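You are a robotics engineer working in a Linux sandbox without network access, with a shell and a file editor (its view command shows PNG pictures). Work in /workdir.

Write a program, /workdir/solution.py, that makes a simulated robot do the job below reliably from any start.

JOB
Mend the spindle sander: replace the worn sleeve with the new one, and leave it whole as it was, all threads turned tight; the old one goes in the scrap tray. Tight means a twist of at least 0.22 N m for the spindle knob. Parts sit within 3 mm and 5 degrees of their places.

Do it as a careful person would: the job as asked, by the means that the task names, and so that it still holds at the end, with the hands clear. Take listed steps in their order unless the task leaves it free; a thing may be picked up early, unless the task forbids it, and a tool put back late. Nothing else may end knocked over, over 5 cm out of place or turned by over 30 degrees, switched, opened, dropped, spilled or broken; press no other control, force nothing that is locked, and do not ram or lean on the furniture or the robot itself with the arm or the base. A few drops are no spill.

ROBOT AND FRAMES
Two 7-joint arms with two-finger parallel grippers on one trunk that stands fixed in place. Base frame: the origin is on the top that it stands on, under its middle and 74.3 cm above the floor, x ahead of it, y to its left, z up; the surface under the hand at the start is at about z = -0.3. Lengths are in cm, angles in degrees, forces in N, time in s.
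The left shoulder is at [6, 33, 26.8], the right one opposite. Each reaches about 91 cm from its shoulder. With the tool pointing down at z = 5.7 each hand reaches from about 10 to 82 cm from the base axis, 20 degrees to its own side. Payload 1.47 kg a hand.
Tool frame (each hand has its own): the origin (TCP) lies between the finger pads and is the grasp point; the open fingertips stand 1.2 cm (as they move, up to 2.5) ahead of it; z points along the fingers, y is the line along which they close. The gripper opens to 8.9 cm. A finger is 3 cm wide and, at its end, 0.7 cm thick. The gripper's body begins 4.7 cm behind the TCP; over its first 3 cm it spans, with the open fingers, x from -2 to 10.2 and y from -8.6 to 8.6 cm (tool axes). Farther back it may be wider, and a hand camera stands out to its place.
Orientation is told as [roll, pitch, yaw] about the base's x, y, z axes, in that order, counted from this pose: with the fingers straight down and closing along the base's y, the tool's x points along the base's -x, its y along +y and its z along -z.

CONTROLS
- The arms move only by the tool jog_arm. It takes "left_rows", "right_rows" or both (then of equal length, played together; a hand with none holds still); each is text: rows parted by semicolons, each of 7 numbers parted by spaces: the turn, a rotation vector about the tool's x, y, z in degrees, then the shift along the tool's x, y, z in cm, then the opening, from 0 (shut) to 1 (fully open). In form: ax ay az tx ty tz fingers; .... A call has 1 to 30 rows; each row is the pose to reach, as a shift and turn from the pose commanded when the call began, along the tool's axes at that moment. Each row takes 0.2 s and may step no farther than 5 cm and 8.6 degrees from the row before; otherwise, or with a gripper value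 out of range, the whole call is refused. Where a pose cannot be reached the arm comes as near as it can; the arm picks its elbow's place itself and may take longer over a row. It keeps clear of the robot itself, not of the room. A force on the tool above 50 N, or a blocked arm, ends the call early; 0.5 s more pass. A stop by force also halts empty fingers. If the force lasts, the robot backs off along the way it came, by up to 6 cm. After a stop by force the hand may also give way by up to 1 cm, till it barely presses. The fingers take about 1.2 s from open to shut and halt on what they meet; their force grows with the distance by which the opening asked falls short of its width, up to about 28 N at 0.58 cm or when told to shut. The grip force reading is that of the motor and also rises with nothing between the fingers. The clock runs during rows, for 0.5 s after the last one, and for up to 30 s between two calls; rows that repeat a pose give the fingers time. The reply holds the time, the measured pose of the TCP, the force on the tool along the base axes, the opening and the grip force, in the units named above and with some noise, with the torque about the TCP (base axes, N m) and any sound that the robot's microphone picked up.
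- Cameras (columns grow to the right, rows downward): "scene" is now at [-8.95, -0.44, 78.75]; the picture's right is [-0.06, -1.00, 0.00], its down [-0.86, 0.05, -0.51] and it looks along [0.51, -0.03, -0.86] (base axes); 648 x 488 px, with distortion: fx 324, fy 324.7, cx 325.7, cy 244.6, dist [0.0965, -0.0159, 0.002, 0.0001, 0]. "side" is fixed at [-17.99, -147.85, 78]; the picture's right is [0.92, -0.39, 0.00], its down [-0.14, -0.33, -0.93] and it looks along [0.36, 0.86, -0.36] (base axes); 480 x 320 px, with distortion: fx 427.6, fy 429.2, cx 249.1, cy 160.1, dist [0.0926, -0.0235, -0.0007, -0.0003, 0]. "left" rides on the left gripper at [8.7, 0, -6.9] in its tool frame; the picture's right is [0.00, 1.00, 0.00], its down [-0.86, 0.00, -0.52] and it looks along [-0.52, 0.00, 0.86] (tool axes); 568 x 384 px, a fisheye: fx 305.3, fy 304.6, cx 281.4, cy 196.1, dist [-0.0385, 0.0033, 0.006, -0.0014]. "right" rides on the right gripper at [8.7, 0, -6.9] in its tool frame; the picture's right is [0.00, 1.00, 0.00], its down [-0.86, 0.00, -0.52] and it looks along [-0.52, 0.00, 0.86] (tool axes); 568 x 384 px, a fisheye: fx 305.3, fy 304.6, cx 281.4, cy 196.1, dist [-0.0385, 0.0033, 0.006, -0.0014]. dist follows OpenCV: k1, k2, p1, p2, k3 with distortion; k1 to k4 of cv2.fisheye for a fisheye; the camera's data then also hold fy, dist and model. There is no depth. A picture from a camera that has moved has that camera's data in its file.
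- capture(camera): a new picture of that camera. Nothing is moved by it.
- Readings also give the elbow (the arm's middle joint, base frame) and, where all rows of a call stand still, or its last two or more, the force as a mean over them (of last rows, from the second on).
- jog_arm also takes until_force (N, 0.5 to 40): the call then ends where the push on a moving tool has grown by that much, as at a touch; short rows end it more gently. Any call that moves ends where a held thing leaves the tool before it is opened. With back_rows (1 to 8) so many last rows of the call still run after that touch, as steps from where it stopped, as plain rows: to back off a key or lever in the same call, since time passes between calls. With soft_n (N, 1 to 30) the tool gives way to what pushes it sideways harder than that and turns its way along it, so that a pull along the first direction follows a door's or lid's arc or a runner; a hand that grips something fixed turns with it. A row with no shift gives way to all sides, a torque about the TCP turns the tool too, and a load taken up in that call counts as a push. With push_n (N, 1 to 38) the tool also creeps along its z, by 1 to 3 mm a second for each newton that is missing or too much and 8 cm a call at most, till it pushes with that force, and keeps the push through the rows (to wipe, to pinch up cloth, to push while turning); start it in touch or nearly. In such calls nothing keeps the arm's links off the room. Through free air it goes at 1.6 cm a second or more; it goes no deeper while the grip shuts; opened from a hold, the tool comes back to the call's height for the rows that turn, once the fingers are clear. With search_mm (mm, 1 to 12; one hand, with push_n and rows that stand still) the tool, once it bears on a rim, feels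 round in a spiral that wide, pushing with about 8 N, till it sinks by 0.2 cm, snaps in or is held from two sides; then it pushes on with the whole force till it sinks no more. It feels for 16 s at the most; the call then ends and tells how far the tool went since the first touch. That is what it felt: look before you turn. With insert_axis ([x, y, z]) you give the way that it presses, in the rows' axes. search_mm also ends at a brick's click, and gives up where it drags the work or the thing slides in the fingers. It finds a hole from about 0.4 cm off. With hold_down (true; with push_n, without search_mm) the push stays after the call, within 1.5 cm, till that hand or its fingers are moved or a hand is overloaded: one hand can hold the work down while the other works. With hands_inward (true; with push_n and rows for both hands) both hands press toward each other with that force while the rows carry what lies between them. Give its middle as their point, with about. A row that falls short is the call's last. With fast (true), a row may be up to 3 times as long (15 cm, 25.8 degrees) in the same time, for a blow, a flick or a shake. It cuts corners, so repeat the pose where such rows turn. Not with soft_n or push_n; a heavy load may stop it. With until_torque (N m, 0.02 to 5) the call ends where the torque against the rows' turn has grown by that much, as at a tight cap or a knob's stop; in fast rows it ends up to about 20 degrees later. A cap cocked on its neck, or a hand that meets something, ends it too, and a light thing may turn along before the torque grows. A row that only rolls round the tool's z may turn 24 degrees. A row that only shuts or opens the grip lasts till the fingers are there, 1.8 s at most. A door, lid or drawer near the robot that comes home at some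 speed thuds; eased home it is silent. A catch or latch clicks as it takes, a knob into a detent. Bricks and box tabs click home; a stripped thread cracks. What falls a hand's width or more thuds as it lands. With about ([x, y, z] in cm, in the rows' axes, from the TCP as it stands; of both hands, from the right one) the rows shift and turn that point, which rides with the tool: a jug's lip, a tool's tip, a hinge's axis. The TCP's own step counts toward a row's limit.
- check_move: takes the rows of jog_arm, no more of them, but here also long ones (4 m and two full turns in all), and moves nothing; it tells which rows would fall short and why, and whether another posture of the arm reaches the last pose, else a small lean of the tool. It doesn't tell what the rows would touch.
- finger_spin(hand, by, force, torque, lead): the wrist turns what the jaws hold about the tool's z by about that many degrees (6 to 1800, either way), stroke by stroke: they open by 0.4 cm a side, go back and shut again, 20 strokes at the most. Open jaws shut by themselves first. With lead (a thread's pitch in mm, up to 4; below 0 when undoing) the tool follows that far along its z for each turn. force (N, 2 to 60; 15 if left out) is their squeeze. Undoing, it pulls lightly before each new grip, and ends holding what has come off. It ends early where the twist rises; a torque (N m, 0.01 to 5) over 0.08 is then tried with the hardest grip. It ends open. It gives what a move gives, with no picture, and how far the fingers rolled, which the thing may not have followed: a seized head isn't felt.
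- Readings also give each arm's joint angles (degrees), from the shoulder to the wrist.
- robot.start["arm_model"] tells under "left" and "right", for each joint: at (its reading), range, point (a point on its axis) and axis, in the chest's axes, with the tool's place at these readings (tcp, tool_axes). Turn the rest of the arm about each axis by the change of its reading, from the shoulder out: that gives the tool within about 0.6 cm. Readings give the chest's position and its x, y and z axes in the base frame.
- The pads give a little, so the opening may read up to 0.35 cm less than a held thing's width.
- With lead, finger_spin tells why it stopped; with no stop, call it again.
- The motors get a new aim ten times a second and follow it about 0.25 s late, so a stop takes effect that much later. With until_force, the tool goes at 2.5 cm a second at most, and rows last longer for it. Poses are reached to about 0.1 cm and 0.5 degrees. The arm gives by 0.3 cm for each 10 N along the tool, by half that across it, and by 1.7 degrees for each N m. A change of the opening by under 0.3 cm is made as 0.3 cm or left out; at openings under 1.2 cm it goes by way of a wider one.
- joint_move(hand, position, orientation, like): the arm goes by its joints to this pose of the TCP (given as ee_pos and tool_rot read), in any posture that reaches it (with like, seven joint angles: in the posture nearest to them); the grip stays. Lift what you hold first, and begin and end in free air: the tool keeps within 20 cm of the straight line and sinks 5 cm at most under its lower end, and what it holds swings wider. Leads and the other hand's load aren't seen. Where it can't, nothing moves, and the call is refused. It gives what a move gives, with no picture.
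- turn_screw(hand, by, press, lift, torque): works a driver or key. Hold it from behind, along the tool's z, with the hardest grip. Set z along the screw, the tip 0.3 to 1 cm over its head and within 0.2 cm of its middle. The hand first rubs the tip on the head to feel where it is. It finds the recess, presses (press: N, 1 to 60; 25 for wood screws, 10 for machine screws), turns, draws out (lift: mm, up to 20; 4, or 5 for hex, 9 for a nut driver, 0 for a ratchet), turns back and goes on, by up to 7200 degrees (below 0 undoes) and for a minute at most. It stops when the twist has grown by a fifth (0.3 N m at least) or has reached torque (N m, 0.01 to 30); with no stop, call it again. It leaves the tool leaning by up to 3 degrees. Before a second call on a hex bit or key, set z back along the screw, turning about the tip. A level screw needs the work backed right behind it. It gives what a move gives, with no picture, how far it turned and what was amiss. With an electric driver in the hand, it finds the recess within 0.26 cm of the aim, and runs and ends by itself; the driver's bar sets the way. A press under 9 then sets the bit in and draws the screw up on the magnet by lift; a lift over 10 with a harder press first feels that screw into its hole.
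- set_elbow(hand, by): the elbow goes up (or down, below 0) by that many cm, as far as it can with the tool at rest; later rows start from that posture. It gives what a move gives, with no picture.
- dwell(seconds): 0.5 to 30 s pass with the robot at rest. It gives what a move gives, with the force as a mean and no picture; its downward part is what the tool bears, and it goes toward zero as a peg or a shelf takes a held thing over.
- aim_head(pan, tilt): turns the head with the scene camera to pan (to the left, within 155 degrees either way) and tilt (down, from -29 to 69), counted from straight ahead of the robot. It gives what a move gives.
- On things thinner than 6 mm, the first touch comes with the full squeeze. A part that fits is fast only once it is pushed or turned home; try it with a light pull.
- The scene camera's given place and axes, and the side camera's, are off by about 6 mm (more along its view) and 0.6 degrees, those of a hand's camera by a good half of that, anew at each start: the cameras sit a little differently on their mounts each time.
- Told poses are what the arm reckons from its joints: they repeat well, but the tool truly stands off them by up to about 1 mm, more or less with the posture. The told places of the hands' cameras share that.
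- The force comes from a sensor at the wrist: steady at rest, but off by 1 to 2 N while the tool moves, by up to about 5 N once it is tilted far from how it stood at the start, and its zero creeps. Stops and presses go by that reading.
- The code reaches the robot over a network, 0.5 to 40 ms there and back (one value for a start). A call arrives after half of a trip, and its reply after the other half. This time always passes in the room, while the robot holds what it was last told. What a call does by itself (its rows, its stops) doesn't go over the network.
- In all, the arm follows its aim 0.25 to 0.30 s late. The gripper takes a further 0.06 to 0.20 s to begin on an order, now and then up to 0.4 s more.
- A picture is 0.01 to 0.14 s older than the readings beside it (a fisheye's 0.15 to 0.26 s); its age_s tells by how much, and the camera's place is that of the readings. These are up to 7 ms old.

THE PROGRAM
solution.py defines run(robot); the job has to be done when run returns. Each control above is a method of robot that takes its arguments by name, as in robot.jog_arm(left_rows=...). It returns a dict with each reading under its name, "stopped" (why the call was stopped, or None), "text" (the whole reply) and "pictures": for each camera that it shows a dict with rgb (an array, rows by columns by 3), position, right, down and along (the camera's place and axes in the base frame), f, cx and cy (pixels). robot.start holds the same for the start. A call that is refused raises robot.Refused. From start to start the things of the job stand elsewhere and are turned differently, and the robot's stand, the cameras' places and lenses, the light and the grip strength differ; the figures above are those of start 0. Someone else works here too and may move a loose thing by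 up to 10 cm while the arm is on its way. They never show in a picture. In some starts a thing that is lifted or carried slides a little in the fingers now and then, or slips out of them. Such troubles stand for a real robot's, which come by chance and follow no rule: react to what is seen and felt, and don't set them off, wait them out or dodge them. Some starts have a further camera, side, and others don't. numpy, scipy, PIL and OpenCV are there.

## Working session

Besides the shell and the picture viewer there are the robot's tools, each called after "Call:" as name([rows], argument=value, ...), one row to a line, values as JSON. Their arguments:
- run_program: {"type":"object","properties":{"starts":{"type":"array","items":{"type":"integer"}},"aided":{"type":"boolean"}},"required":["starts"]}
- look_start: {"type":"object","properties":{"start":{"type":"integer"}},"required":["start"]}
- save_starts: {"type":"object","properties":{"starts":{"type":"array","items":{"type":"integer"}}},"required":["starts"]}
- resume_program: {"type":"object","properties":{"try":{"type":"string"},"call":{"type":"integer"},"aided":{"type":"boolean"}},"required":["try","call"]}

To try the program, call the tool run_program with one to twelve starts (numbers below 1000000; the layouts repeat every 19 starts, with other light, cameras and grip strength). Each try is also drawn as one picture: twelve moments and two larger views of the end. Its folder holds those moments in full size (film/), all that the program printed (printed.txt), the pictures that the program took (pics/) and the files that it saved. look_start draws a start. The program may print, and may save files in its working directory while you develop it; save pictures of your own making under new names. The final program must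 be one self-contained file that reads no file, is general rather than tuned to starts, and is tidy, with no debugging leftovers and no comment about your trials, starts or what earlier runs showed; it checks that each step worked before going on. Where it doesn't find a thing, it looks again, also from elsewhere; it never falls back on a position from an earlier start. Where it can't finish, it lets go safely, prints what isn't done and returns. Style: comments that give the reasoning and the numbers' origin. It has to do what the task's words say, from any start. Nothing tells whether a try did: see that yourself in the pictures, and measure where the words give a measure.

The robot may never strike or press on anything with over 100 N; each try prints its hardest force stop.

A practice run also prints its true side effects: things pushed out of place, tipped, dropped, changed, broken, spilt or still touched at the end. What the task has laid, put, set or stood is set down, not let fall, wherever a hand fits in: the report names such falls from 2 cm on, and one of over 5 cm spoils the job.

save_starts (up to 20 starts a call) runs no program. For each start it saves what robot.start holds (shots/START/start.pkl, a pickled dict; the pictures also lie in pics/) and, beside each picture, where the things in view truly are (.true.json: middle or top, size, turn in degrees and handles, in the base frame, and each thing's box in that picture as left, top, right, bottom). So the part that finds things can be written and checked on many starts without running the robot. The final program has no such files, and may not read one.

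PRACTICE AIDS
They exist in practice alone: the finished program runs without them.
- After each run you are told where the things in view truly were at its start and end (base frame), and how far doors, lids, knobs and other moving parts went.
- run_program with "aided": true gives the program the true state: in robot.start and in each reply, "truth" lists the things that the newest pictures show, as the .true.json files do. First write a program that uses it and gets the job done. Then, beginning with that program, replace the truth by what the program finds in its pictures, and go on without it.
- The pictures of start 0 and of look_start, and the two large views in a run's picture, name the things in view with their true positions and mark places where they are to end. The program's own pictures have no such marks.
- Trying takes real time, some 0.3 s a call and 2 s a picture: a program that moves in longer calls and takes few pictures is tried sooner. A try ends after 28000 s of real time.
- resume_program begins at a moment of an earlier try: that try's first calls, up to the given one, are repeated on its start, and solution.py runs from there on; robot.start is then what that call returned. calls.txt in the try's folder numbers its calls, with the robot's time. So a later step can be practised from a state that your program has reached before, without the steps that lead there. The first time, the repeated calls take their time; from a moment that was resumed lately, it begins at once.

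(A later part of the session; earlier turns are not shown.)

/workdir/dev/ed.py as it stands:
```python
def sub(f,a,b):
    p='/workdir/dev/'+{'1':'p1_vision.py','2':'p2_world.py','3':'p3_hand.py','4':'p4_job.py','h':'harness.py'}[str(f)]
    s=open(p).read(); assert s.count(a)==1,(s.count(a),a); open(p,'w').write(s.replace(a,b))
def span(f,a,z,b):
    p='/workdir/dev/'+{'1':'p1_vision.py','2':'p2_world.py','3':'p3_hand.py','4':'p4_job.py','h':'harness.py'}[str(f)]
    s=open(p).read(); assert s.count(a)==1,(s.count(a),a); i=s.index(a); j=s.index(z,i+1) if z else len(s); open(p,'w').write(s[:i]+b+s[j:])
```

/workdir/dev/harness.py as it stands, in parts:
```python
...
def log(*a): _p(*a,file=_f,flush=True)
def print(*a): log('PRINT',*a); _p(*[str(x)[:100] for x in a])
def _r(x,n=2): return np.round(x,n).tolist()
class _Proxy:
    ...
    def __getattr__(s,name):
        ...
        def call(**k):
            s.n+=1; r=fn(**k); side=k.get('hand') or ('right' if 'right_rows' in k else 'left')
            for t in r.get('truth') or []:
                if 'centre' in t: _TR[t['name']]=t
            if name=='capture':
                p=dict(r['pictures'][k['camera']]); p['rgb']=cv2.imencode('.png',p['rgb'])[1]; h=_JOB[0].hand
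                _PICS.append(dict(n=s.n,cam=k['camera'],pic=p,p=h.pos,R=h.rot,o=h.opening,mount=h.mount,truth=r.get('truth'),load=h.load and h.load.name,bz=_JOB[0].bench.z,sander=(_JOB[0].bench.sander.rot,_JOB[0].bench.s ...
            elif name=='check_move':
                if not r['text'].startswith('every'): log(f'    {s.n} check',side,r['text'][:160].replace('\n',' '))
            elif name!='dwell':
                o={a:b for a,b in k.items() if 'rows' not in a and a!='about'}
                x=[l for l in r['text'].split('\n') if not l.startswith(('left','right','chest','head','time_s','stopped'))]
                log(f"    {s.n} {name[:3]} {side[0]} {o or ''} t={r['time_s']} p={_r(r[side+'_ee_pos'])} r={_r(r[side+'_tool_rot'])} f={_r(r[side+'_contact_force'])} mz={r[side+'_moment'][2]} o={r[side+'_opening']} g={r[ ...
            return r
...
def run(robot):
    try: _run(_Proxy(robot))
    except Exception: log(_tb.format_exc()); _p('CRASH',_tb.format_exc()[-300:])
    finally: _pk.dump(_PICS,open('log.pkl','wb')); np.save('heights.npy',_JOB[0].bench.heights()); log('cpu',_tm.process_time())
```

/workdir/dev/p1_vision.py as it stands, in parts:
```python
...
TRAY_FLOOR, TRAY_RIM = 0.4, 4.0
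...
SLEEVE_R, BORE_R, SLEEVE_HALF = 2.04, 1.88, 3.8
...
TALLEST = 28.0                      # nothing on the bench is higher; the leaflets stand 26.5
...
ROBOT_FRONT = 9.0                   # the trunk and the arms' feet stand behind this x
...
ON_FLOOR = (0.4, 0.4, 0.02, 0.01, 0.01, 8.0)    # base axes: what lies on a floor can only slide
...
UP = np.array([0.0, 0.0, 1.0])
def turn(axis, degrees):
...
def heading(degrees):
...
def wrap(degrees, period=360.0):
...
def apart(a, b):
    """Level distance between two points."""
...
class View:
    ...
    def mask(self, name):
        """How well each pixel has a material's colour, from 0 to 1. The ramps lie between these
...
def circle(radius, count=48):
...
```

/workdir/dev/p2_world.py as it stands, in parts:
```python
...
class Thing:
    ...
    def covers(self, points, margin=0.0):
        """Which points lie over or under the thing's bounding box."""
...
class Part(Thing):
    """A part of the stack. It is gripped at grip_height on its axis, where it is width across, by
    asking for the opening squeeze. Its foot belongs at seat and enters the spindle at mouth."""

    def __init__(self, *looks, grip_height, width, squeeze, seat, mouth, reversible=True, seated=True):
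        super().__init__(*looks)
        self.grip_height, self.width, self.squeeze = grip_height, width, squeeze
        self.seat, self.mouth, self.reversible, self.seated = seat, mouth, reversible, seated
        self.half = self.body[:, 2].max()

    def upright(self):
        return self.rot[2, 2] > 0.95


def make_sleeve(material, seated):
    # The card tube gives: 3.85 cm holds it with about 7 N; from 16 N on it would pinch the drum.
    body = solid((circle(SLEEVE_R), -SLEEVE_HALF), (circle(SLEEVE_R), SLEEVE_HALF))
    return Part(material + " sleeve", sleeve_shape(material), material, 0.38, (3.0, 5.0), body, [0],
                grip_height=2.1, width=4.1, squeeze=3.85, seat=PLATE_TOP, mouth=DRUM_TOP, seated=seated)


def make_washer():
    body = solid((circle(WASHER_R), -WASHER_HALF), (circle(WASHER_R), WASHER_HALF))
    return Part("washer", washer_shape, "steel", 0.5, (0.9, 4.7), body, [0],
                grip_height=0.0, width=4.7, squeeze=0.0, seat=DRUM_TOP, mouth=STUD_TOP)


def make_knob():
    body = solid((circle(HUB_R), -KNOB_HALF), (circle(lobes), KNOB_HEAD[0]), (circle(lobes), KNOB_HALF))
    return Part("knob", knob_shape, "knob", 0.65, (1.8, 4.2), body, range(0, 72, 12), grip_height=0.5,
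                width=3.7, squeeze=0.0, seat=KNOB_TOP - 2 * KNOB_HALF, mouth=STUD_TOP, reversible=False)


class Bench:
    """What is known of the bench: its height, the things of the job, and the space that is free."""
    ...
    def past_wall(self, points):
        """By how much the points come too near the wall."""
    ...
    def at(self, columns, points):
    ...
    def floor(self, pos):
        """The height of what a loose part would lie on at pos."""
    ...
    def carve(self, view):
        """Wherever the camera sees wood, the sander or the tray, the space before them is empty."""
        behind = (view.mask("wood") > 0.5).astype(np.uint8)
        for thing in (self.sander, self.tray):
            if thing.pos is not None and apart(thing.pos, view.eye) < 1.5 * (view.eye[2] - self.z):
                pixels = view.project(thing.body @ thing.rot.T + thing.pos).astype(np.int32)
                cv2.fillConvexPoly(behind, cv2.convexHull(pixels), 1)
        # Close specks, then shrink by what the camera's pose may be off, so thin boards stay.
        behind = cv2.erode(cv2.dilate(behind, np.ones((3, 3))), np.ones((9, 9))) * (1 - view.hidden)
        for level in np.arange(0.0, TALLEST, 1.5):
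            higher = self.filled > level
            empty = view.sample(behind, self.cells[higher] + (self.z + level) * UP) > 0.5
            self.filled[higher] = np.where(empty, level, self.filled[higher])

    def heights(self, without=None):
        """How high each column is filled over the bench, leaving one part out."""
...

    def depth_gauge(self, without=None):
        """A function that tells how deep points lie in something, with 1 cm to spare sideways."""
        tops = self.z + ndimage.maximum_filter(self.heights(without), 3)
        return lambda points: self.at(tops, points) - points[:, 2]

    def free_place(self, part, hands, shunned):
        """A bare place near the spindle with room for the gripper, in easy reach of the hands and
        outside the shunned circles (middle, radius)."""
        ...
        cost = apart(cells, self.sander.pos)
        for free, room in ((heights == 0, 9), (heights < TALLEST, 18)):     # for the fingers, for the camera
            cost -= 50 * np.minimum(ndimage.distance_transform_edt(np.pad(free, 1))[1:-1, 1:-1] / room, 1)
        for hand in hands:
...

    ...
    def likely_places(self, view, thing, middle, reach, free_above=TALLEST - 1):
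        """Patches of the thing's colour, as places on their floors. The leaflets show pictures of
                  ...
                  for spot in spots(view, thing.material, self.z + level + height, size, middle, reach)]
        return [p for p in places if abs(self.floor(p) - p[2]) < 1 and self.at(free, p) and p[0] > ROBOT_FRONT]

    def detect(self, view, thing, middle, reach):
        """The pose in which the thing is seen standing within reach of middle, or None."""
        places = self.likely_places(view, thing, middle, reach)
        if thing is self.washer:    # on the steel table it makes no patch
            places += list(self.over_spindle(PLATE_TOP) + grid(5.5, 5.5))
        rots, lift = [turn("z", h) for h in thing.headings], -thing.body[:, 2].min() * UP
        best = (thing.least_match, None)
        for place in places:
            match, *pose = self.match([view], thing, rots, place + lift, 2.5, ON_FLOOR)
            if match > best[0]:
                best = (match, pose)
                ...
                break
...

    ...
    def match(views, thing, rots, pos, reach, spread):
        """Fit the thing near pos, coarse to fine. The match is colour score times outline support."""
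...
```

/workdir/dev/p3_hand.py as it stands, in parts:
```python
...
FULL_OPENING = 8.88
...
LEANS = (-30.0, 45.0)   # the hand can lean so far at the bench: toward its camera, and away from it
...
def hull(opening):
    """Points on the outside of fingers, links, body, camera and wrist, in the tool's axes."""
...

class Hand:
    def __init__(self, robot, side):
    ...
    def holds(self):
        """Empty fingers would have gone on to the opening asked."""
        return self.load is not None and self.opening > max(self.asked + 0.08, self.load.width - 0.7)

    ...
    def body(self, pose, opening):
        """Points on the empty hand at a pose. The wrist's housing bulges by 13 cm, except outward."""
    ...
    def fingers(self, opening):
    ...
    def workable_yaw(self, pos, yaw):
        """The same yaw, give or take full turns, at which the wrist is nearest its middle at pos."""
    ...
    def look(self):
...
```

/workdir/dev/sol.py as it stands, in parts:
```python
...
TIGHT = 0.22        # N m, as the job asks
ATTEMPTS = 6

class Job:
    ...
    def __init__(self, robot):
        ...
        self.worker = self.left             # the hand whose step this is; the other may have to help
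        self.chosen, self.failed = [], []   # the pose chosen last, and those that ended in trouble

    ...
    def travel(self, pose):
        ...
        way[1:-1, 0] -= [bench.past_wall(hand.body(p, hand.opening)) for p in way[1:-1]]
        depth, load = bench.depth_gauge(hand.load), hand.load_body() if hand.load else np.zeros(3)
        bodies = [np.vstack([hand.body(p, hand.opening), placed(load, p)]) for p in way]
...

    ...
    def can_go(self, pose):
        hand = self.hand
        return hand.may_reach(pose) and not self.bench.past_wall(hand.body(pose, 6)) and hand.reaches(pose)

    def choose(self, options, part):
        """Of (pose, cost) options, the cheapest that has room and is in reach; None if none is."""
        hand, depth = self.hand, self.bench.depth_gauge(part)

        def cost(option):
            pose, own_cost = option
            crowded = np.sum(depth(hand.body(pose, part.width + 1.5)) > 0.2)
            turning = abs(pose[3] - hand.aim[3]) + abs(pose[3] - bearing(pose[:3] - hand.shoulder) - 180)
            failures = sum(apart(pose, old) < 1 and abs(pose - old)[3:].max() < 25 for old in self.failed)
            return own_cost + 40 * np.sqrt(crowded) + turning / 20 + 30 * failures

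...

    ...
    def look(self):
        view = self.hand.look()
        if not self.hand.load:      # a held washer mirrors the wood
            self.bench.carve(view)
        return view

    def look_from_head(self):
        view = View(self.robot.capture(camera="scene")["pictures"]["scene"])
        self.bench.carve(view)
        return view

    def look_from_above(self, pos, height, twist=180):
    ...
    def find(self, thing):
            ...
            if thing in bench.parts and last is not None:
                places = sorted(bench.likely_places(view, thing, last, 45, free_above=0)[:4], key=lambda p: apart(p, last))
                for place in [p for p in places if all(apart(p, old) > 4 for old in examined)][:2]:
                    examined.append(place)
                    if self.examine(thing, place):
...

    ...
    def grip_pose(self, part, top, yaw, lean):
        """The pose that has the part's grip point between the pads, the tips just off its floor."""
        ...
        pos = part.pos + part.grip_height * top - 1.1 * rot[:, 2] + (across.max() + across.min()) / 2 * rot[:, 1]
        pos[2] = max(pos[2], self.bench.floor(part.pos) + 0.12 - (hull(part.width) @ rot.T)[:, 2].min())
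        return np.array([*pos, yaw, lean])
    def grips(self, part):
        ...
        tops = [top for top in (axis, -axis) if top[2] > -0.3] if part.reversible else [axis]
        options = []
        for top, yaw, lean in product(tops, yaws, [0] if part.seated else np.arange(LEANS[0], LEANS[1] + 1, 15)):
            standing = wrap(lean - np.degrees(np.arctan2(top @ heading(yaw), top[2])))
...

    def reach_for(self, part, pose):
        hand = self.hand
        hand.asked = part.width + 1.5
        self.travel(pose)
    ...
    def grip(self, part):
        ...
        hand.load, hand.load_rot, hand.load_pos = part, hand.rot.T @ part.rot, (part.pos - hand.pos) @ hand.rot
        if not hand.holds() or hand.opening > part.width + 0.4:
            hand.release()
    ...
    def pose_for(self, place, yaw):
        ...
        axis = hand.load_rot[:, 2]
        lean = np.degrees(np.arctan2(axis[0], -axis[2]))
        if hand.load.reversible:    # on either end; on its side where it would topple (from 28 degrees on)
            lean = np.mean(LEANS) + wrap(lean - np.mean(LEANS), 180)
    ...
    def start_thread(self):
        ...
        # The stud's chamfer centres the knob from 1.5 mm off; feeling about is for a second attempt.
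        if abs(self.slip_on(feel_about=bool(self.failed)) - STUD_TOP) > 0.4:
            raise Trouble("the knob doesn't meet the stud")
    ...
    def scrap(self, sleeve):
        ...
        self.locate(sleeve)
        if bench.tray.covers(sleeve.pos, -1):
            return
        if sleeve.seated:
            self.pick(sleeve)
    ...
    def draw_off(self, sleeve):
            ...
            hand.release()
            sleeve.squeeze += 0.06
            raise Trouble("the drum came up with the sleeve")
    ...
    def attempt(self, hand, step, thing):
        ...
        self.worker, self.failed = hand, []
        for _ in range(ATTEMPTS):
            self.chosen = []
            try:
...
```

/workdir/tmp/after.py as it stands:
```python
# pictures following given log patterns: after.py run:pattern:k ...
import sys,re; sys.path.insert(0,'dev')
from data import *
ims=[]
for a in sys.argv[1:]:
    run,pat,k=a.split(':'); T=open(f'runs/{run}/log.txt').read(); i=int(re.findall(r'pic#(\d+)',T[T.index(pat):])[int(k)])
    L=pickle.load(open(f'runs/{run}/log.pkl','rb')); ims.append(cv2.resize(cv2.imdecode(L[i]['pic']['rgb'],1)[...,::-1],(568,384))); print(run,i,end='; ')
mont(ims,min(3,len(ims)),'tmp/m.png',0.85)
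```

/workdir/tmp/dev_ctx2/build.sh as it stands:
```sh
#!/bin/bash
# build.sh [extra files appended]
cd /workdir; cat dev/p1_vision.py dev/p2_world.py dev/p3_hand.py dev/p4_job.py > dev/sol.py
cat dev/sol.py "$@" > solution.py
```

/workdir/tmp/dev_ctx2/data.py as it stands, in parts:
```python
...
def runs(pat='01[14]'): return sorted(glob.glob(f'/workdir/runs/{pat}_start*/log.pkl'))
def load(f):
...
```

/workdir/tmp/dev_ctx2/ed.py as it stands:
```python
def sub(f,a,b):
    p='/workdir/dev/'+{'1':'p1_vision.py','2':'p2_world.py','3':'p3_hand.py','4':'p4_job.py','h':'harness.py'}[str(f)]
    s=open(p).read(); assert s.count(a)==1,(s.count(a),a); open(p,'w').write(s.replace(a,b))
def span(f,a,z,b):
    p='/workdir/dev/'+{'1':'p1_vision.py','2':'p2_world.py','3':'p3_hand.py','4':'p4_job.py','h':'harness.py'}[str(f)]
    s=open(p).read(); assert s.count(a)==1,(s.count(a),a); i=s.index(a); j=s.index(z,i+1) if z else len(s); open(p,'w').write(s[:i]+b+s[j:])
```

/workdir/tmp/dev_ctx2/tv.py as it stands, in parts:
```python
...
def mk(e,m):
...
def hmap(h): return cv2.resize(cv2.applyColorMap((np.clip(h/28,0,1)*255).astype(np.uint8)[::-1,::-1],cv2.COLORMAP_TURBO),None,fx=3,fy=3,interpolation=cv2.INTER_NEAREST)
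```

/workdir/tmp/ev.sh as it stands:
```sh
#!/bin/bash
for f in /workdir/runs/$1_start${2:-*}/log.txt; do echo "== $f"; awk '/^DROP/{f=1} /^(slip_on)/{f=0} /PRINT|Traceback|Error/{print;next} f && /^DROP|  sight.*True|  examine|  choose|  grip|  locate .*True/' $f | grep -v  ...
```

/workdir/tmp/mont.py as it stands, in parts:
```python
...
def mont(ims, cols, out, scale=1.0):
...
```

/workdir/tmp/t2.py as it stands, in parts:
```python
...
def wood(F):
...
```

View /workdir/tmp/m.png

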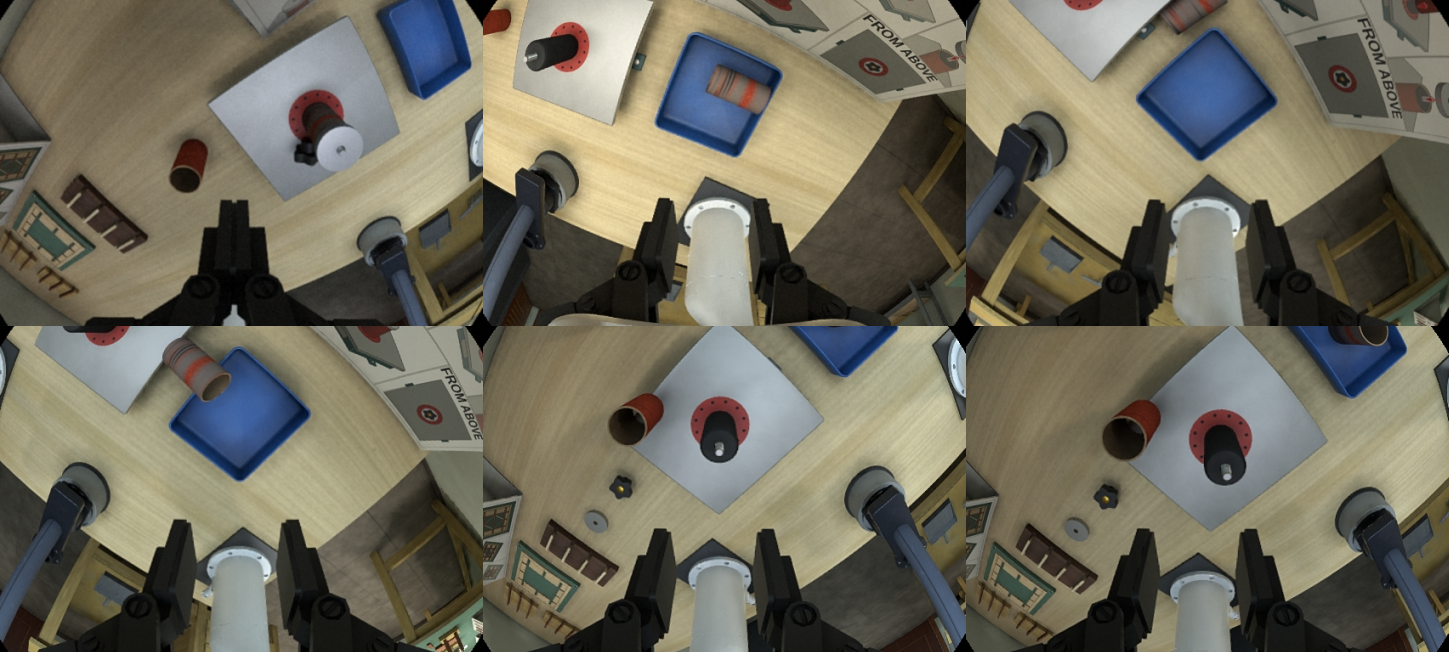

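```bash
cd /workdir && cat > tmp/c3.py <<'E'
import sys; sys.path.insert(0,'dev')
from tv import *
L=load('runs/029_start6/log.pkl'); b=Bench(); last=None; ims=[]; first=None
for i,e in enumerate(L):
    b.sander.rot,b.sander.pos=e['sander']; b.tray.rot,b.tray.pos=e['tray']
    t=[t for t in e['truth'] if t['name']=='leaflet' and t['centre'][1]<10]
    if t and (last is None or np.abs(np.subtract(t[0]['centre'],last)).max()>.3):
        print(i,e['n'],t[0]['centre'],t[0]['yaw'],t[0].get('size'),np.round(e['p'],1)); 
        if last is not None and first is None: first=i; ims.append(hmap(b.heights())); ims.append(hmap(b.filled))
        last=t[0]['centre']
    if not e['load']: b.carve(mk(e,e['mount']))
    if i==16: ims.append(hmap(b.heights()))
ims=[cv2.resize(x,(568,330)) for x in ims]+[cv2.resize(L[i]['pic']['rgb'][...,::-1],(568,330)) for i in (first-2,first-1,first)]
mont(ims,3,'tmp/m.png',.85); print(L[first-1]['n'])
E
python3 tmp/c3.py;  grep -B14 -m1 "force on the tool passed" runs/029_start6/log.txt | grep jog | cut -c1-130
```

```text
0 4 [54.3, -16.4, 12.7] -84.0 [42.0, 19.3, 26.5] [38.1 -9.1 35.8]
60 363 [54.8, -17.3, 12.7] -85.0 [42.0, 19.3, 26.5] [44.9 -9.9 29.5]
115 598 [54.3, -21.1, 12.7] -84.0 [42.0, 19.3, 26.5] [ 44.9 -10.   29.5]
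116 602 [55.4, -20.4, 12.7] -87.0 [42.0, 19.3, 26.5] [51.3  5.3 19.5]
119 617 [47.8, -28.4, 12.7] -66.0 [42.0, 19.3, 26.5] [ 45.  -10.   29.4]
120 625 [49.0, -23.9, 12.7] -54.0 [42.0, 19.3, 26.5] [27.9  9.8 19.3]
148 739 [47.4, -25.3, 13.9] -54.0 [42.0, 19.3, 26.5] [ 45.1 -10.   29. ]
358
    600 jog l  t=840.0 p=[51.31, 5.29, 19.52] r=[-0.1, 0.0, 48.4] f=[0.0, 0.0, 0.2] mz=-0.02 o=3.81 g=0.0 q3,7=-33,-107  
    604 jog l  t=845.1 p=[47.09, 7.88, 19.46] r=[0.0, 0.3, 148.6] f=[0.0, 0.0, 0.2] mz=-0.01 o=3.81 g=0.1 q3,7=-49,-4  
    609 jog l  t=851.3 p=[51.38, 5.36, 19.52] r=[-0.3, -0.2, -111.3] f=[0.0, 0.0, 0.3] mz=-0.02 o=3.81 g=0.0 q3,7=-61,84  
    614 jog l  t=858.5 p=[48.87, -2.23, 16.55] r=[-0.1, 0.0, 138.9] f=[0.2, 0.3, 0.4] mz=-0.01 o=3.81 g=0.1 q3,7=-11,-5  
    615 jog l  t=862.5 p=[44.95, -10.05, 29.46] r=[-0.1, 0.0, 22.2] f=[0.0, 0.0, 0.2] mz=-0.01 o=3.81 g=0.0 q3,7=7,-108  
    619 jog l  t=865.5 p=[44.55, -6.07, 26.98] r=[-3.9, 0.7, 44.8] f=[0.3, 1.0, -4.0] mz=-0.01 o=4.13 g=0.2 q3,7=5,-90 stopped in 
```

View /workdir/tmp/m.png

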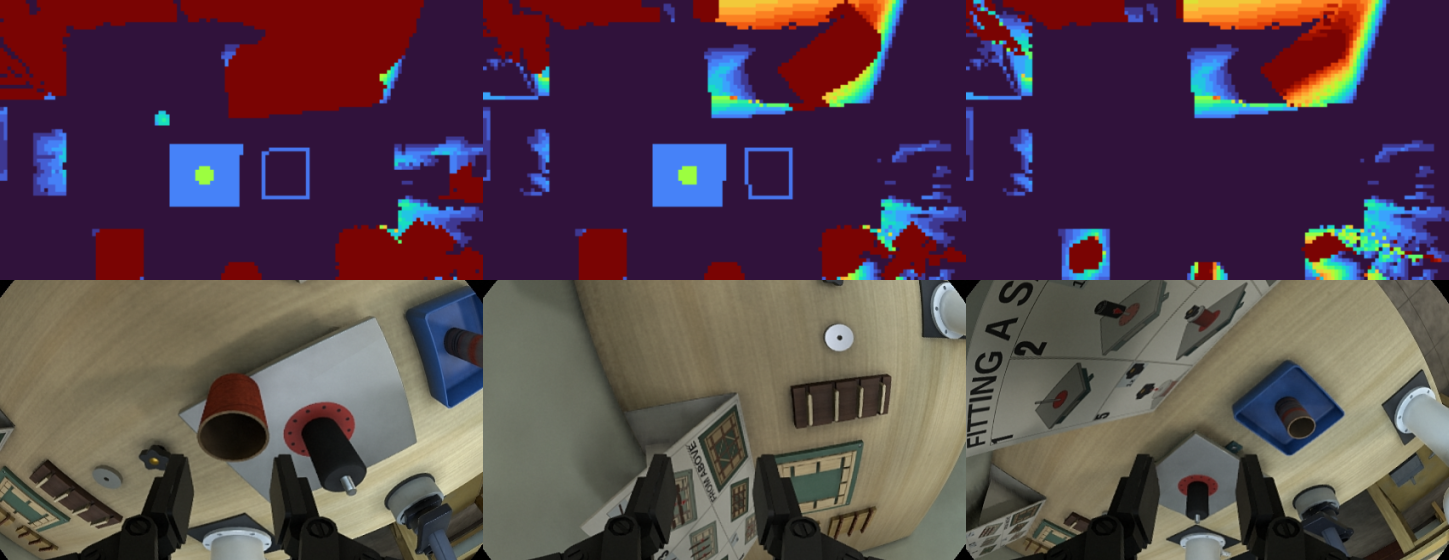

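```bash
cd /workdir/dev && python3 - <<'E'
from ed import *
sub(4,'''        view = self.hand.look()
        if not self.hand.load:      # a held washer mirrors the wood
            self.bench.carve(view)
        return view
''','''        """Free space is taken only from over the sander, since from elsewhere the camera sees under
        the leaflets, and only with empty fingers, since the washer mirrors the wood."""
        view = self.hand.look()
        if not self.hand.load and self.bench.sander.covers(self.hand.pos, -4):
            self.bench.carve(view)
        return view
''')
# widths
span(2,'''    """A part of the stack. It is gripped''',"    def upright(self)",'''    """A part of the stack. It is gripped at grip_height on its axis, where it measures across, by
    asking for an opening that is less by squeeze. Its foot enters the spindle at mouth and belongs
    at seat. It is reversible if either end may be up."""

    def __init__(self, *looks, grip_height, across, squeeze, seat, mouth, reversible=True, seated=True):
        super().__init__(*looks)
        self.grip_height, self.across, self.squeeze = grip_height, across, squeeze
        self.seat, self.mouth, self.reversible, self.seated = seat, mouth, reversible, seated
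        self.half = self.body[:, 2].max()

    def width(self, yaw):
        """Its width between fingers at a yaw: across it, or from end to end."""
        return 2 * self.half if abs(self.rot[:, 2] @ heading(yaw + 90)) > 0.7 else self.across

''')
sub(2,"3.85 cm holds it with about 7 N; from 16 N on it would pinch the drum.","a squeeze of 0.25 cm holds it with 7 N; from 16 N on it pinches the drum.")
sub(2,"width=4.1, squeeze=3.85","across=4.1, squeeze=0.25")
sub(2,"width=4.7, squeeze=0.0","across=4.7, squeeze=4.7")
sub(2,"width=3.7, squeeze=0.0","across=3.7, squeeze=3.7")
sub(4,"sleeve.squeeze += 0.06","sleeve.squeeze -= 0.06")
sub(3,"max(self.asked + 0.08, self.load.width - 0.7)","max(self.asked + 0.08, self.load.across - 0.7)")
sub(4,"(hull(part.width) @ rot.T)","(hull(part.width(yaw)) @ rot.T)")
sub(4,"hand.asked = part.width + 1.5","hand.asked = open_for(part, pose)")
sub(4,'''        hand = self.hand
        hand.fingers(part.squeeze)''','''        hand, width = self.hand, part.width(self.hand.aim[3])
        hand.fingers(max(width - part.squeeze, 0))''')
sub(4,"hand.opening > part.width + 0.4","hand.opening > width + 0.4")
sub(4,'''            crowded = np.sum(depth(hand.body(pose, part.width + 1.5)) > 0.2)
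''','''            body = hand.body(pose, open_for(part, pose))
            crowded = sum(np.sqrt(np.sum(depth(body) > 0.2)) for depth in gauges)
''')
sub(4,"hand, depth = self.hand, self.bench.depth_gauge(part)","hand, gauges = self.hand, [self.bench.depth_gauge(part, spare) for spare in (0, 1)]")
sub(4,"40 * np.sqrt(crowded) + turning / 20 + 30 * failures","40 * crowded + turning / 20 + 80 * failures")
sub(4,"bench.depth_gauge(hand.load), hand","bench.depth_gauge(hand.load, 1), hand")
span(2,"    def depth_gauge(","        return lambda",'''    def depth_gauge(self, without, spare):
        """A function that tells how deep points lie in something, with some cm to spare sideways."""
        tops = self.z + ndimage.maximum_filter(self.heights(without), 1 + 2 * spare)
''')
sub(3,"class Hand:",'''def open_for(part, pose):
    return min(part.width(pose[3]) + 1.5, FULL_OPENING)


class Hand:''')
span(4,"        options = []\n        for top, yaw, lean in product","    def reach_for",'''        leans = [0] if part.seated else np.arange(LEANS[0], LEANS[1] + 1, 15)
        ways = []
        for top, yaw, lean in product(tops, yaws, leans):
            standing = wrap(lean - np.degrees(np.arctan2(top @ heading(yaw), top[2])))
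            ways.append((top, yaw, lean, 60 * (lean != 0) if part.upright() else abs(standing - np.clip(standing, *LEANS))))
        if part.half == SLEEVE_HALF and abs(axis[2]) < 0.15:    # rolled against something, it is free at its ends
            ways += [(np.zeros(3), yaw + 90, lean, 60) for yaw, lean in product(yaws, leans)]
        return [(self.grip_pose(part, top, self.hand.workable_yaw(part.pos, yaw), lean), cost + abs(lean) / 3)
                for top, yaw, lean, cost in ways]

''')
sub(4,"        lean = np.degrees(np.arctan2(axis[0], -axis[2]))\n","        lean = np.degrees(np.arctan2(axis[0], -axis[2])) if abs(axis[1]) < 0.7 else 0.0\n")
# candidates
sub(2,'''        return [p for p in places if abs(self.floor(p) - p[2]) < 1 and self.at(free, p) and p[0] > ROBOT_FRONT]
''','''        return [p for p in places if self.at(free, p) and p[0] > ROBOT_FRONT and not self.past_wall(p[None])
                and (self.sander.covers(p, 2) if p[2] > self.z + 1 else not self.sander.covers(p, -2))]
''')
sub(2,'''        places = self.likely_places(view, thing, middle, reach)
        if thing is self.washer:    # on the steel table it makes no patch
''','''        places = self.likely_places(view, thing, middle, reach)
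        if thing.pos is not None:
            places.append(np.array([*thing.pos[:2], self.floor(thing.pos) if thing in self.parts else self.z]))
        if thing is self.washer:    # on the steel table it makes no patch
''')
sub(2,'''        rots, lift = [turn("z", h) for h in thing.headings], -thing.body[:, 2].min() * UP
''','''        rots = [turn("z", h) for h in thing.headings]
''')
sub(2,'''            match, *pose = self.match([view], thing, rots, place + lift, 2.5, ON_FLOOR)
''','''            if thing in self.parts:
                place = place + (thing.half + TRAY_FLOOR * self.tray.covers(place)) * UP
            match, *pose = self.match([view], thing, rots, place, max(2.5, thing.patch[1] / 3), ON_FLOOR)
''')
sub(2,"for free, room in ((heights == 0, 9), (heights < TALLEST, 18)):     # for the fingers, for the camera\n            cost -= 50 *","for free, room in ((heights == 0, 9), (heights < TALLEST, 18)):     # for the fingers, for the camera\n            cost -= 900 / room *")
span(4,"                places = sorted(bench.likely","                    examined.append",'''                places = [p for p in bench.likely_places(view, thing, last, 45, free_above=0)
                          if all(apart(p, old) > 4 for old in examined)]
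                for place in sorted(places, key=lambda p: apart(p, last))[:2]:
''')
sub(4,"ATTEMPTS = 6","ATTEMPTS = 8")
sub(4,"        for _ in range(ATTEMPTS):\n","        for self.setbacks in range(ATTEMPTS):\n")
sub(4,"feel_about=bool(self.failed)","feel_about=self.setbacks > 0")
sub(4,"        self.chosen, self.failed = [], []   #","        self.setbacks = 0                   # how often this step has gone wrong\n        self.chosen, self.failed = [], []   #")
sub(4,'''        if bench.tray.covers(sleeve.pos, -1):
            return
        if sleeve.seated:''','''        if bench.tray.covers(sleeve.pos, -1) and self.setbacks > 4:     # it fell in, and can't be stood up there
            return
        if sleeve.seated:''')
E
./build.sh dev/harness.py dev/x2.py; cd ..
cat > tmp/c4.py <<'E'
import sys; sys.path.insert(0,'dev')
from tv import *
from multiprocessing import Pool
def one(f):
    L=load(f); b=Bench(); LF={}
    for i,e in enumerate(L[:50]):
        b.sander.rot,b.sander.pos=e['sander']; b.tray.rot,b.tray.pos=e['tray']
        for t in e['truth']:
            if t['name']=='leaflet' and 'centre' in t: LF.setdefault(t['centre'][1]>20,t)
        if e['cam']=='scene' or (not e['load'] and b.sander.covers(e['p'],-4)): b.carve(mk(e,e['mount']))
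    d=b.depth_gauge(None,1); o=[]
    for k,t in sorted(LF.items()):
        u,v=np.meshgrid(np.arange(-21,21.1,1),np.arange(-9.6,2,1)); z=26.5*(v+9.65)/11.5
        P=np.stack([u,v,z-13.25],-1).reshape(-1,3)@turn('z',t['yaw']).T+t['centre']; P=P[abs(P[:,1])<60]
        x=-d(P); o.append(f'{(x>1).sum()}/{x.max():.0f}')
    return f[15:-8].replace('_start','.')+':'+','.join(o)
print(*Pool(2).map(one,runs('019')+runs('022')+runs('02[89]')))
E
python3 tmp/c4.py
```

```text
19.1:4/2,32/25 19.10:0/0,26/26 19.12:0/0,45/22 19.16:0/-3,107/25 19.4:0/-3,80/25 19.5:0/-3,79/24 22.17:0/-3,12/22 22.18:0/-2,140/26 22.2:0/-3,58/25 22.3:0/0,55/24 22.6:0/-3,0/-3 22.7:0/-3,116/25 22.8:0/-3,98/22 22.9:0/-3,56/25 28.0:0/0,0/-2 28.3:0/0,109/23 28.6:0/-3,0/-3 28.9:0/-3,59/25 29.0:0/-2,3/13 29.3:27/9,92/25 29.6:0/-0,17/19 29.9:0/-3,56/25
```

```bash
cd /workdir && cat > tmp/c5.py <<'E'
import sys; sys.path.insert(0,'dev')
from tv import *
ims=[]
for f in ('022_start18','029_start3'):
    L=load(f'runs/{f}/log.pkl'); b=Bench(); LF={}; worst=(0,None)
    for e in L[:50]:
        for t in e['truth']:
            if t['name']=='leaflet' and 'centre' in t: LF.setdefault(t['centre'][1]>20,t)
    u,v=np.meshgrid(np.arange(-21,21.1,1),np.arange(-9.6,2,1)); z=26.5*(v+9.65)/11.5
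    P=np.vstack([np.stack([u,v,z-13.25],-1).reshape(-1,3)@turn('z',t['yaw']).T+t['centre'] for t in LF.values()]); P=P[abs(P[:,1])<60]; n0=0; o=[]
    for i,e in enumerate(L[:50]):
        b.sander.rot,b.sander.pos=e['sander']; b.tray.rot,b.tray.pos=e['tray']
        if e['cam']=='scene' or (not e['load'] and b.sander.covers(e['p'],-4)):
            w=mk(e,e['mount']); b.carve(w); n=(-b.depth_gauge(None,1)(P)>1).sum(); o.append(f'{i}{e["cam"][0]}:{n}')
            if n-n0>worst[0]: im=w.picture['rgb'][...,::-1].copy(); im[w.mask('wood')>.5,1]=255; worst=(n-n0,im)
            n0=n
    print(*o); h=hmap(b.heights())
    for p in P[::2]: cv2.circle(h,(int((65-p[1])*3),int((75-p[0])*3)),0,(255,255,255))
    ims+=[cv2.resize(h,(568,330)),cv2.resize(worst[1],(568,330))]
mont(ims,2,'tmp/m.png',.9)
E
python3 tmp/c5.py
```

```text
0s:72 1r:72 2r:72 3r:72 4r:72 5r:72 6r:72 7l:112 8l:122 9l:122 10l:122 11l:129 12l:130 13l:138 27l:139 32l:139 37l:140
0s:0 1r:0 2r:0 3r:0 4r:0 5r:0 6r:0 7l:39 8l:71 9l:71 10l:71 11l:77 12l:77 13l:85 24s:92 49s:119
```

View /workdir/tmp/m.png

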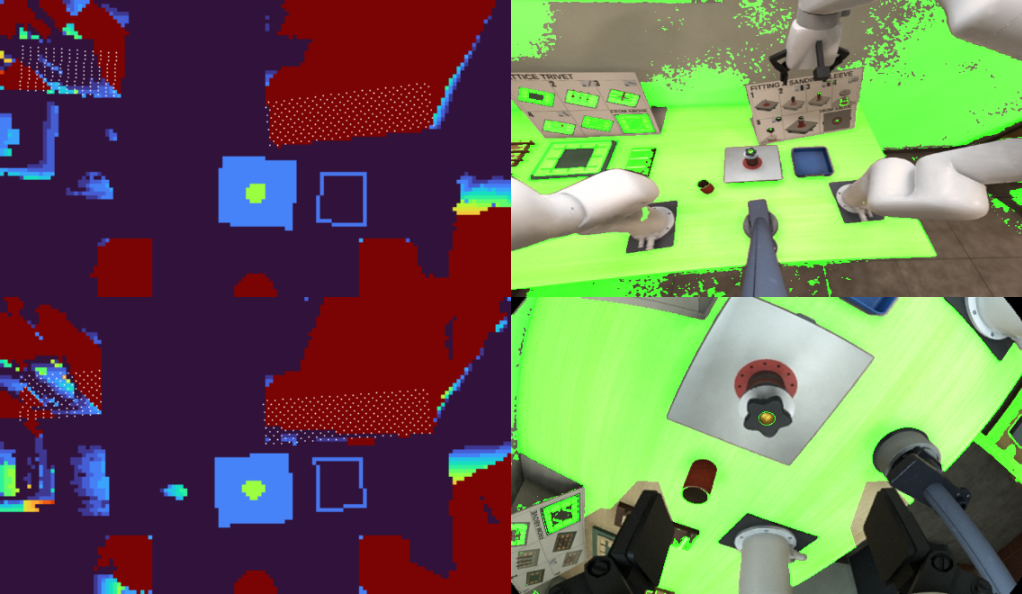

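```bash
cd /workdir/dev && python3 - <<'E'
from ed import *
sub(2,'''np.ones((9, 9))) * (1 - view.hidden)
''','''np.ones((9, 9)))
        # The leaflets have wood printed on them, in patches of under 4 % of the picture.
        labels, _ = ndimage.label(behind)
        behind = behind * (np.bincount(labels.ravel())[labels] > 0.04 * labels.size) * (1 - view.hidden)
''')
E
./build.sh dev/harness.py dev/x2.py; cd ..; python3 tmp/c4.py; python3 tmp/c5.py
```

```text
19.1:4/2,0/-3 19.10:0/0,0/0 19.12:0/0,0/-3 19.16:0/-3,0/-3 19.4:0/-3,0/-3 19.5:0/-3,0/-3 22.17:0/-3,0/-3 22.18:0/-2,0/-2 22.2:0/-3,0/-3 22.3:0/0,0/0 22.6:0/-3,0/-3 22.7:0/-3,0/-3 22.8:0/-3,26/14 22.9:0/-3,0/-3 28.0:0/0,0/-2 28.3:0/0,0/0 28.6:0/-3,0/-3 28.9:0/-3,0/-3 29.0:0/-2,0/-2 29.3:27/9,0/0 29.6:0/-3,0/-3 29.9:0/-3,0/-3
0s:0 1r:0 2r:0 3r:0 4r:0 5r:0 6r:0 7l:0 8l:0 9l:0 10l:0 11l:0 12l:0 13l:0 27l:0 32l:0 37l:0Traceback (most recent call last):
  File "/workdir/tmp/c5.py", line 19, in <module>
    ims+=[cv2.resize(h,(568,330)),cv2.resize(worst[1],(568,330))]
                                  ~~~~~~~~~~^^^^^^^^^^^^^^^^^^^^
cv2.error: OpenCV(4.12.0) /io/opencv/modules/imgproc/src/resize.cpp:4208: error: (-215:Assertion failed) !ssize.empty() in function 'resize'
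```

View /workdir/tmp/m.png

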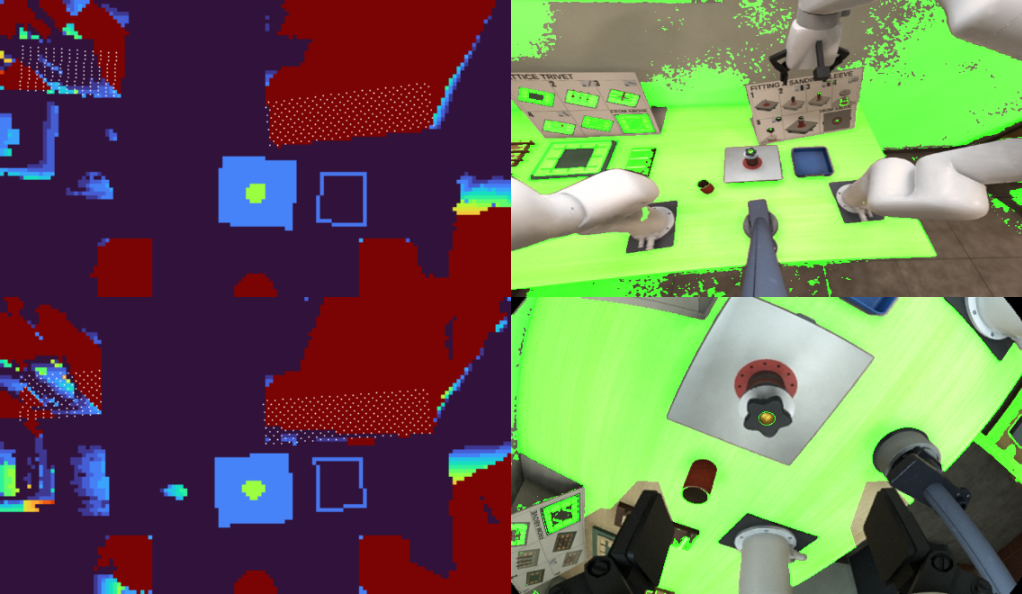

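```bash
cd /workdir && sed -i "s/('022_start18','029_start3')/('022_start8','029_start3')/" tmp/c5.py && sed -i 's/2,.tmp.m.png.,.9/4,"tmp\/m.png",.6/' tmp/c5.py && python3 tmp/c5.py
```

```text
0s:26 1r:26 2r:26 3r:26 4r:26 5r:26 6r:26 7l:26 8l:26 9l:26 10l:26 11l:26 12l:26 13l:26 28l:26 33l:26 39l:26
0s:0 1r:0 2r:0 3r:0 4r:0 5r:0 6r:0 7l:0 8l:0 9l:0 10l:0 11l:0 12l:0 13l:0 24s:0 49s:27
```

View /workdir/tmp/m.png

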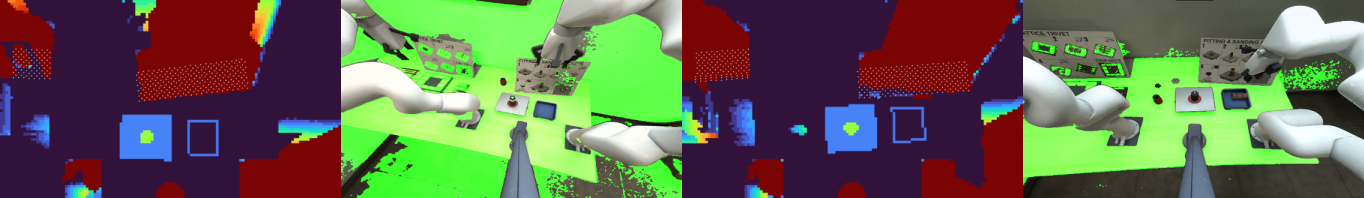

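```bash
cd /workdir/dev && python3 - <<'E'
from ed import *
sub(4,'''["scene"])
        self.bench.carve(view)
''','''["scene"])
        if self.bench.sander.pos is None:   # for the first way there
            self.bench.carve(view)
''')
sub('h',"            s.n+=1; r=fn(**k);","            assert s.n<1300,'too many calls'\n            s.n+=1; r=fn(**k);")
sub('h',"_p(*[str(x)[:100] for x in a])","_p(*[str(x).replace('Trouble: the ','').replace(' is no longer',' not')[:70] for x in a])")
sub('h',"_tb.format_exc()[-300:]","_tb.format_exc()[-100:]")
E
./build.sh dev/harness.py dev/x2.py
```

```text
(no output)
```

Call:
run_program(starts=[0,3,6,9], aided=true)

```text
start 0: the program ran to its end; ended at 1918 s after 1300 calls; force stops 0; side effects: none; picture: runs/030_start0/film.png
truly, at the start (base frame, cm): new sleeve middle [37.9, 17.8, 3.5], turned 21.0 degrees; drum washer middle [34.0, 0.5, 12.3], turned -91.0 degrees; spindle knob middle [34.0, 0.4, 14.0], turned -91.0 degrees; worn sleeve middle [34.0, 0.5, 8.1], turned -91.0 degrees; scrap tray top [33.7, -21.5, 0.1], turned -91.0 degrees; leaflet middle [56.5, -19.7, 13.0], turned -85.0 degrees; scrap tray middle [33.7, -21.5, 1.7], turned -91.0 degrees
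truly, at the end (base frame, cm): rubber drum middle [34.0, 0.5, 8.1], turned -91.0 degrees; new sleeve middle [37.9, 17.8, 3.5], turned 21.0 degrees; drum washer middle [49.0, 19.0, 0.1], turned -151.0 degrees; spindle knob middle [51.1, 34.1, 1.2], turned 57.0 degrees; worn sleeve middle [17.0, -2.0, 3.5], turned -129.0 degrees; scrap tray top [33.6, -21.5, 0.1], turned -91.0 degrees; scrap tray middle [33.6, -21.5, 1.7], turned -91.0 degrees; leaflet middle [56.5, -19.7, 13.0], turned -85.0 degrees; pale diagonal middle [31.8, 42.1, 1.6], turned -91.0 degrees; pale diagonal middle [36.3, 42.0, 1.6], turned -91.0 degrees; diagonal holder middle [38.5, 42.0, 0.5], turned -91.0 degrees; pale diagonal middle [40.8, 41.9, 1.6], turned -91.0 degrees
knob not in the fingers
worn sleeve not in the fingers
worn sleeve is nowhere to be seen
worn sleeve is nowhere to be seen
CRASH 12, in call
    assert s.n<1300,'too many calls'
           ^^^^^^^^
AssertionError: too many calls

start 3: the program ran to its end; ended at 1893 s after 1300 calls; force stops 0; side effects: sleeve worn was dropped, not set down; picture: runs/030_start3/film.png
truly, at the start (base frame, cm): new sleeve middle [25.7, 20.0, 3.2], turned -161.0 degrees; drum washer middle [26.3, 0.5, 12.1], turned -86.0 degrees; spindle knob middle [26.3, 0.4, 13.8], turned -86.0 degrees; worn sleeve middle [26.3, 0.5, 7.8], turned -86.0 degrees; scrap tray top [27.7, -21.4, -0.2], turned -86.0 degrees; leaflet middle [48.4, -23.6, 12.7], turned -86.0 degrees; scrap tray middle [27.7, -21.4, 1.4], turned -86.0 degrees; pale diagonal middle [34.2, 42.7, 1.3], turned -86.0 degrees; pale diagonal middle [29.7, 42.4, 1.3], turned -86.0 degrees
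truly, at the end (base frame, cm): rubber drum middle [26.3, 0.5, 7.8], turned -86.0 degrees; new sleeve middle [25.7, 20.0, 3.2], turned -161.0 degrees; drum washer middle [41.0, 15.9, -0.1], turned 169.0 degrees; spindle knob middle [50.6, 35.5, 0.8], turned -93.0 degrees; worn sleeve middle [25.6, -19.6, 1.9], turned -135.0 degrees; scrap tray top [27.7, -21.4, -0.2], turned -86.0 degrees; leaflet middle [48.4, -23.6, 12.7], turned -86.0 degrees; leaflet middle [53.2, 60.5, 12.7], turned -86.0 degrees; scrap tray middle [27.7, -21.4, 1.4], turned -86.0 degrees; pale diagonal middle [29.7, 42.4, 1.3], turned -86.0 degrees; pale diagonal middle [34.2, 42.7, 1.3], turned -86.0 degrees; pale diagonal middle [25.2, 42.1, 1.3], turned -86.0 degrees; diagonal holder middle [27.5, 42.2, 0.2], turned -86.0 degrees; pale diagonal middle [20.8, 41.8, 1.3], turned -86.0 degrees; short trivet strip middle [21.4, 87.9, 1.3], turned -86.0 degrees; long trivet strip middle [29.3, 89.9, 1.3], turned -86.0 degrees
knob not in the fingers
worn sleeve not in the fingers
worn sleeve is nowhere to be seen
worn sleeve is nowhere to be seen
CRASH 12, in call
    assert s.n<1300,'too many calls'
           ^^^^^^^^
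AssertionError: too many calls

start 6: the program ran to its end; ended at 582 s after 365 calls; force stops 0; side effects: none; picture: runs/030_start6/film.png
truly, at the start (base frame, cm): new sleeve middle [43.1, 21.3, 3.3], turned -65.0 degrees; drum washer middle [28.0, 9.8, 12.1], turned -89.0 degrees; spindle knob middle [28.0, 9.6, 13.8], turned -89.0 degrees; worn sleeve middle [28.0, 9.8, 7.9], turned -89.0 degrees; scrap tray top [28.4, -12.2, -0.1], turned -89.0 degrees; leaflet middle [54.3, -16.4, 12.7], turned -84.0 degrees; scrap tray middle [28.4, -12.2, 1.5], turned -89.0 degrees
truly, at the end (base frame, cm): new sleeve middle [28.0, 9.8, 7.9], turned -124.0 degrees; drum washer middle [28.0, 9.8, 12.1], turned -15.0 degrees; spindle knob middle [28.0, 9.9, 13.8], turned 73.0 degrees; worn sleeve middle [28.5, -12.0, 3.7], turned -145.0 degrees; scrap tray top [28.4, -12.2, -0.1], turned -89.0 degrees; scrap tray middle [28.4, -12.2, 1.5], turned -89.0 degrees; leaflet middle [54.3, -16.4, 12.7], turned -84.0 degrees
washer not in the fingers
worn sleeve not in the fingers
new sleeve not in the fingers
The sander has its new sleeve and the knob is tight; the worn sleeve i

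start 9: the program ran to its end; ended at 1887 s after 1300 calls; force stops 0; side effects: sleeve worn was dropped, not set down; picture: runs/030_start9/film.png
truly, at the start (base frame, cm): new sleeve middle [27.1, 20.2, 3.4], turned -10.0 degrees; drum washer middle [26.7, 4.7, 12.2], turned -97.0 degrees; spindle knob middle [26.7, 4.6, 13.9], turned -97.0 degrees; worn sleeve middle [26.7, 4.7, 8.0], turned -97.0 degrees; scrap tray top [24.1, -17.1, 0.0], turned -97.0 degrees; leaflet middle [47.5, -16.4, 12.8], turned -103.0 degrees; scrap tray middle [24.1, -17.1, 1.6], turned -97.0 degrees
truly, at the end (base frame, cm): rubber drum middle [26.7, 4.7, 7.9], turned -96.0 degrees; new sleeve middle [26.8, 20.4, 3.4], turned -9.0 degrees; drum washer middle [38.0, 23.1, 0.0], turned -99.0 degrees; spindle knob middle [20.3, 47.2, 0.9], turned 75.0 degrees; worn sleeve middle [26.8, -19.4, 2.1], turned -170.0 degrees; scrap tray top [24.1, -17.2, 0.0], turned -97.0 degrees; scrap tray middle [24.1, -17.2, 1.6], turned -97.0 degrees; pale diagonal middle [28.9, 46.2, 1.5], turned -97.0 degrees; pale diagonal middle [33.4, 45.7, 1.5], turned -97.0 degrees; pale diagonal middle [37.9, 45.2, 1.5], turned -97.0 degrees; leaflet middle [47.5, -16.4, 12.8], turned -103.0 degrees; diagonal holder middle [35.6, 45.4, 0.4], turned -97.0 degrees; pale diagonal middle [42.3, 44.6, 1.5], turned -97.0 degrees; leaflet middle [64.3, 58.6, 12.8], turned -97.0 degrees
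knob not in the fingers
worn sleeve not in the fingers
worn sleeve is nowhere to be seen
worn sleeve is nowhere to be seen
worn sleeve not where it was seen
CRASH 12, in call
    assert s.n<1300,'too many calls'
           ^^^^^^^^
AssertionError: too many calls
```

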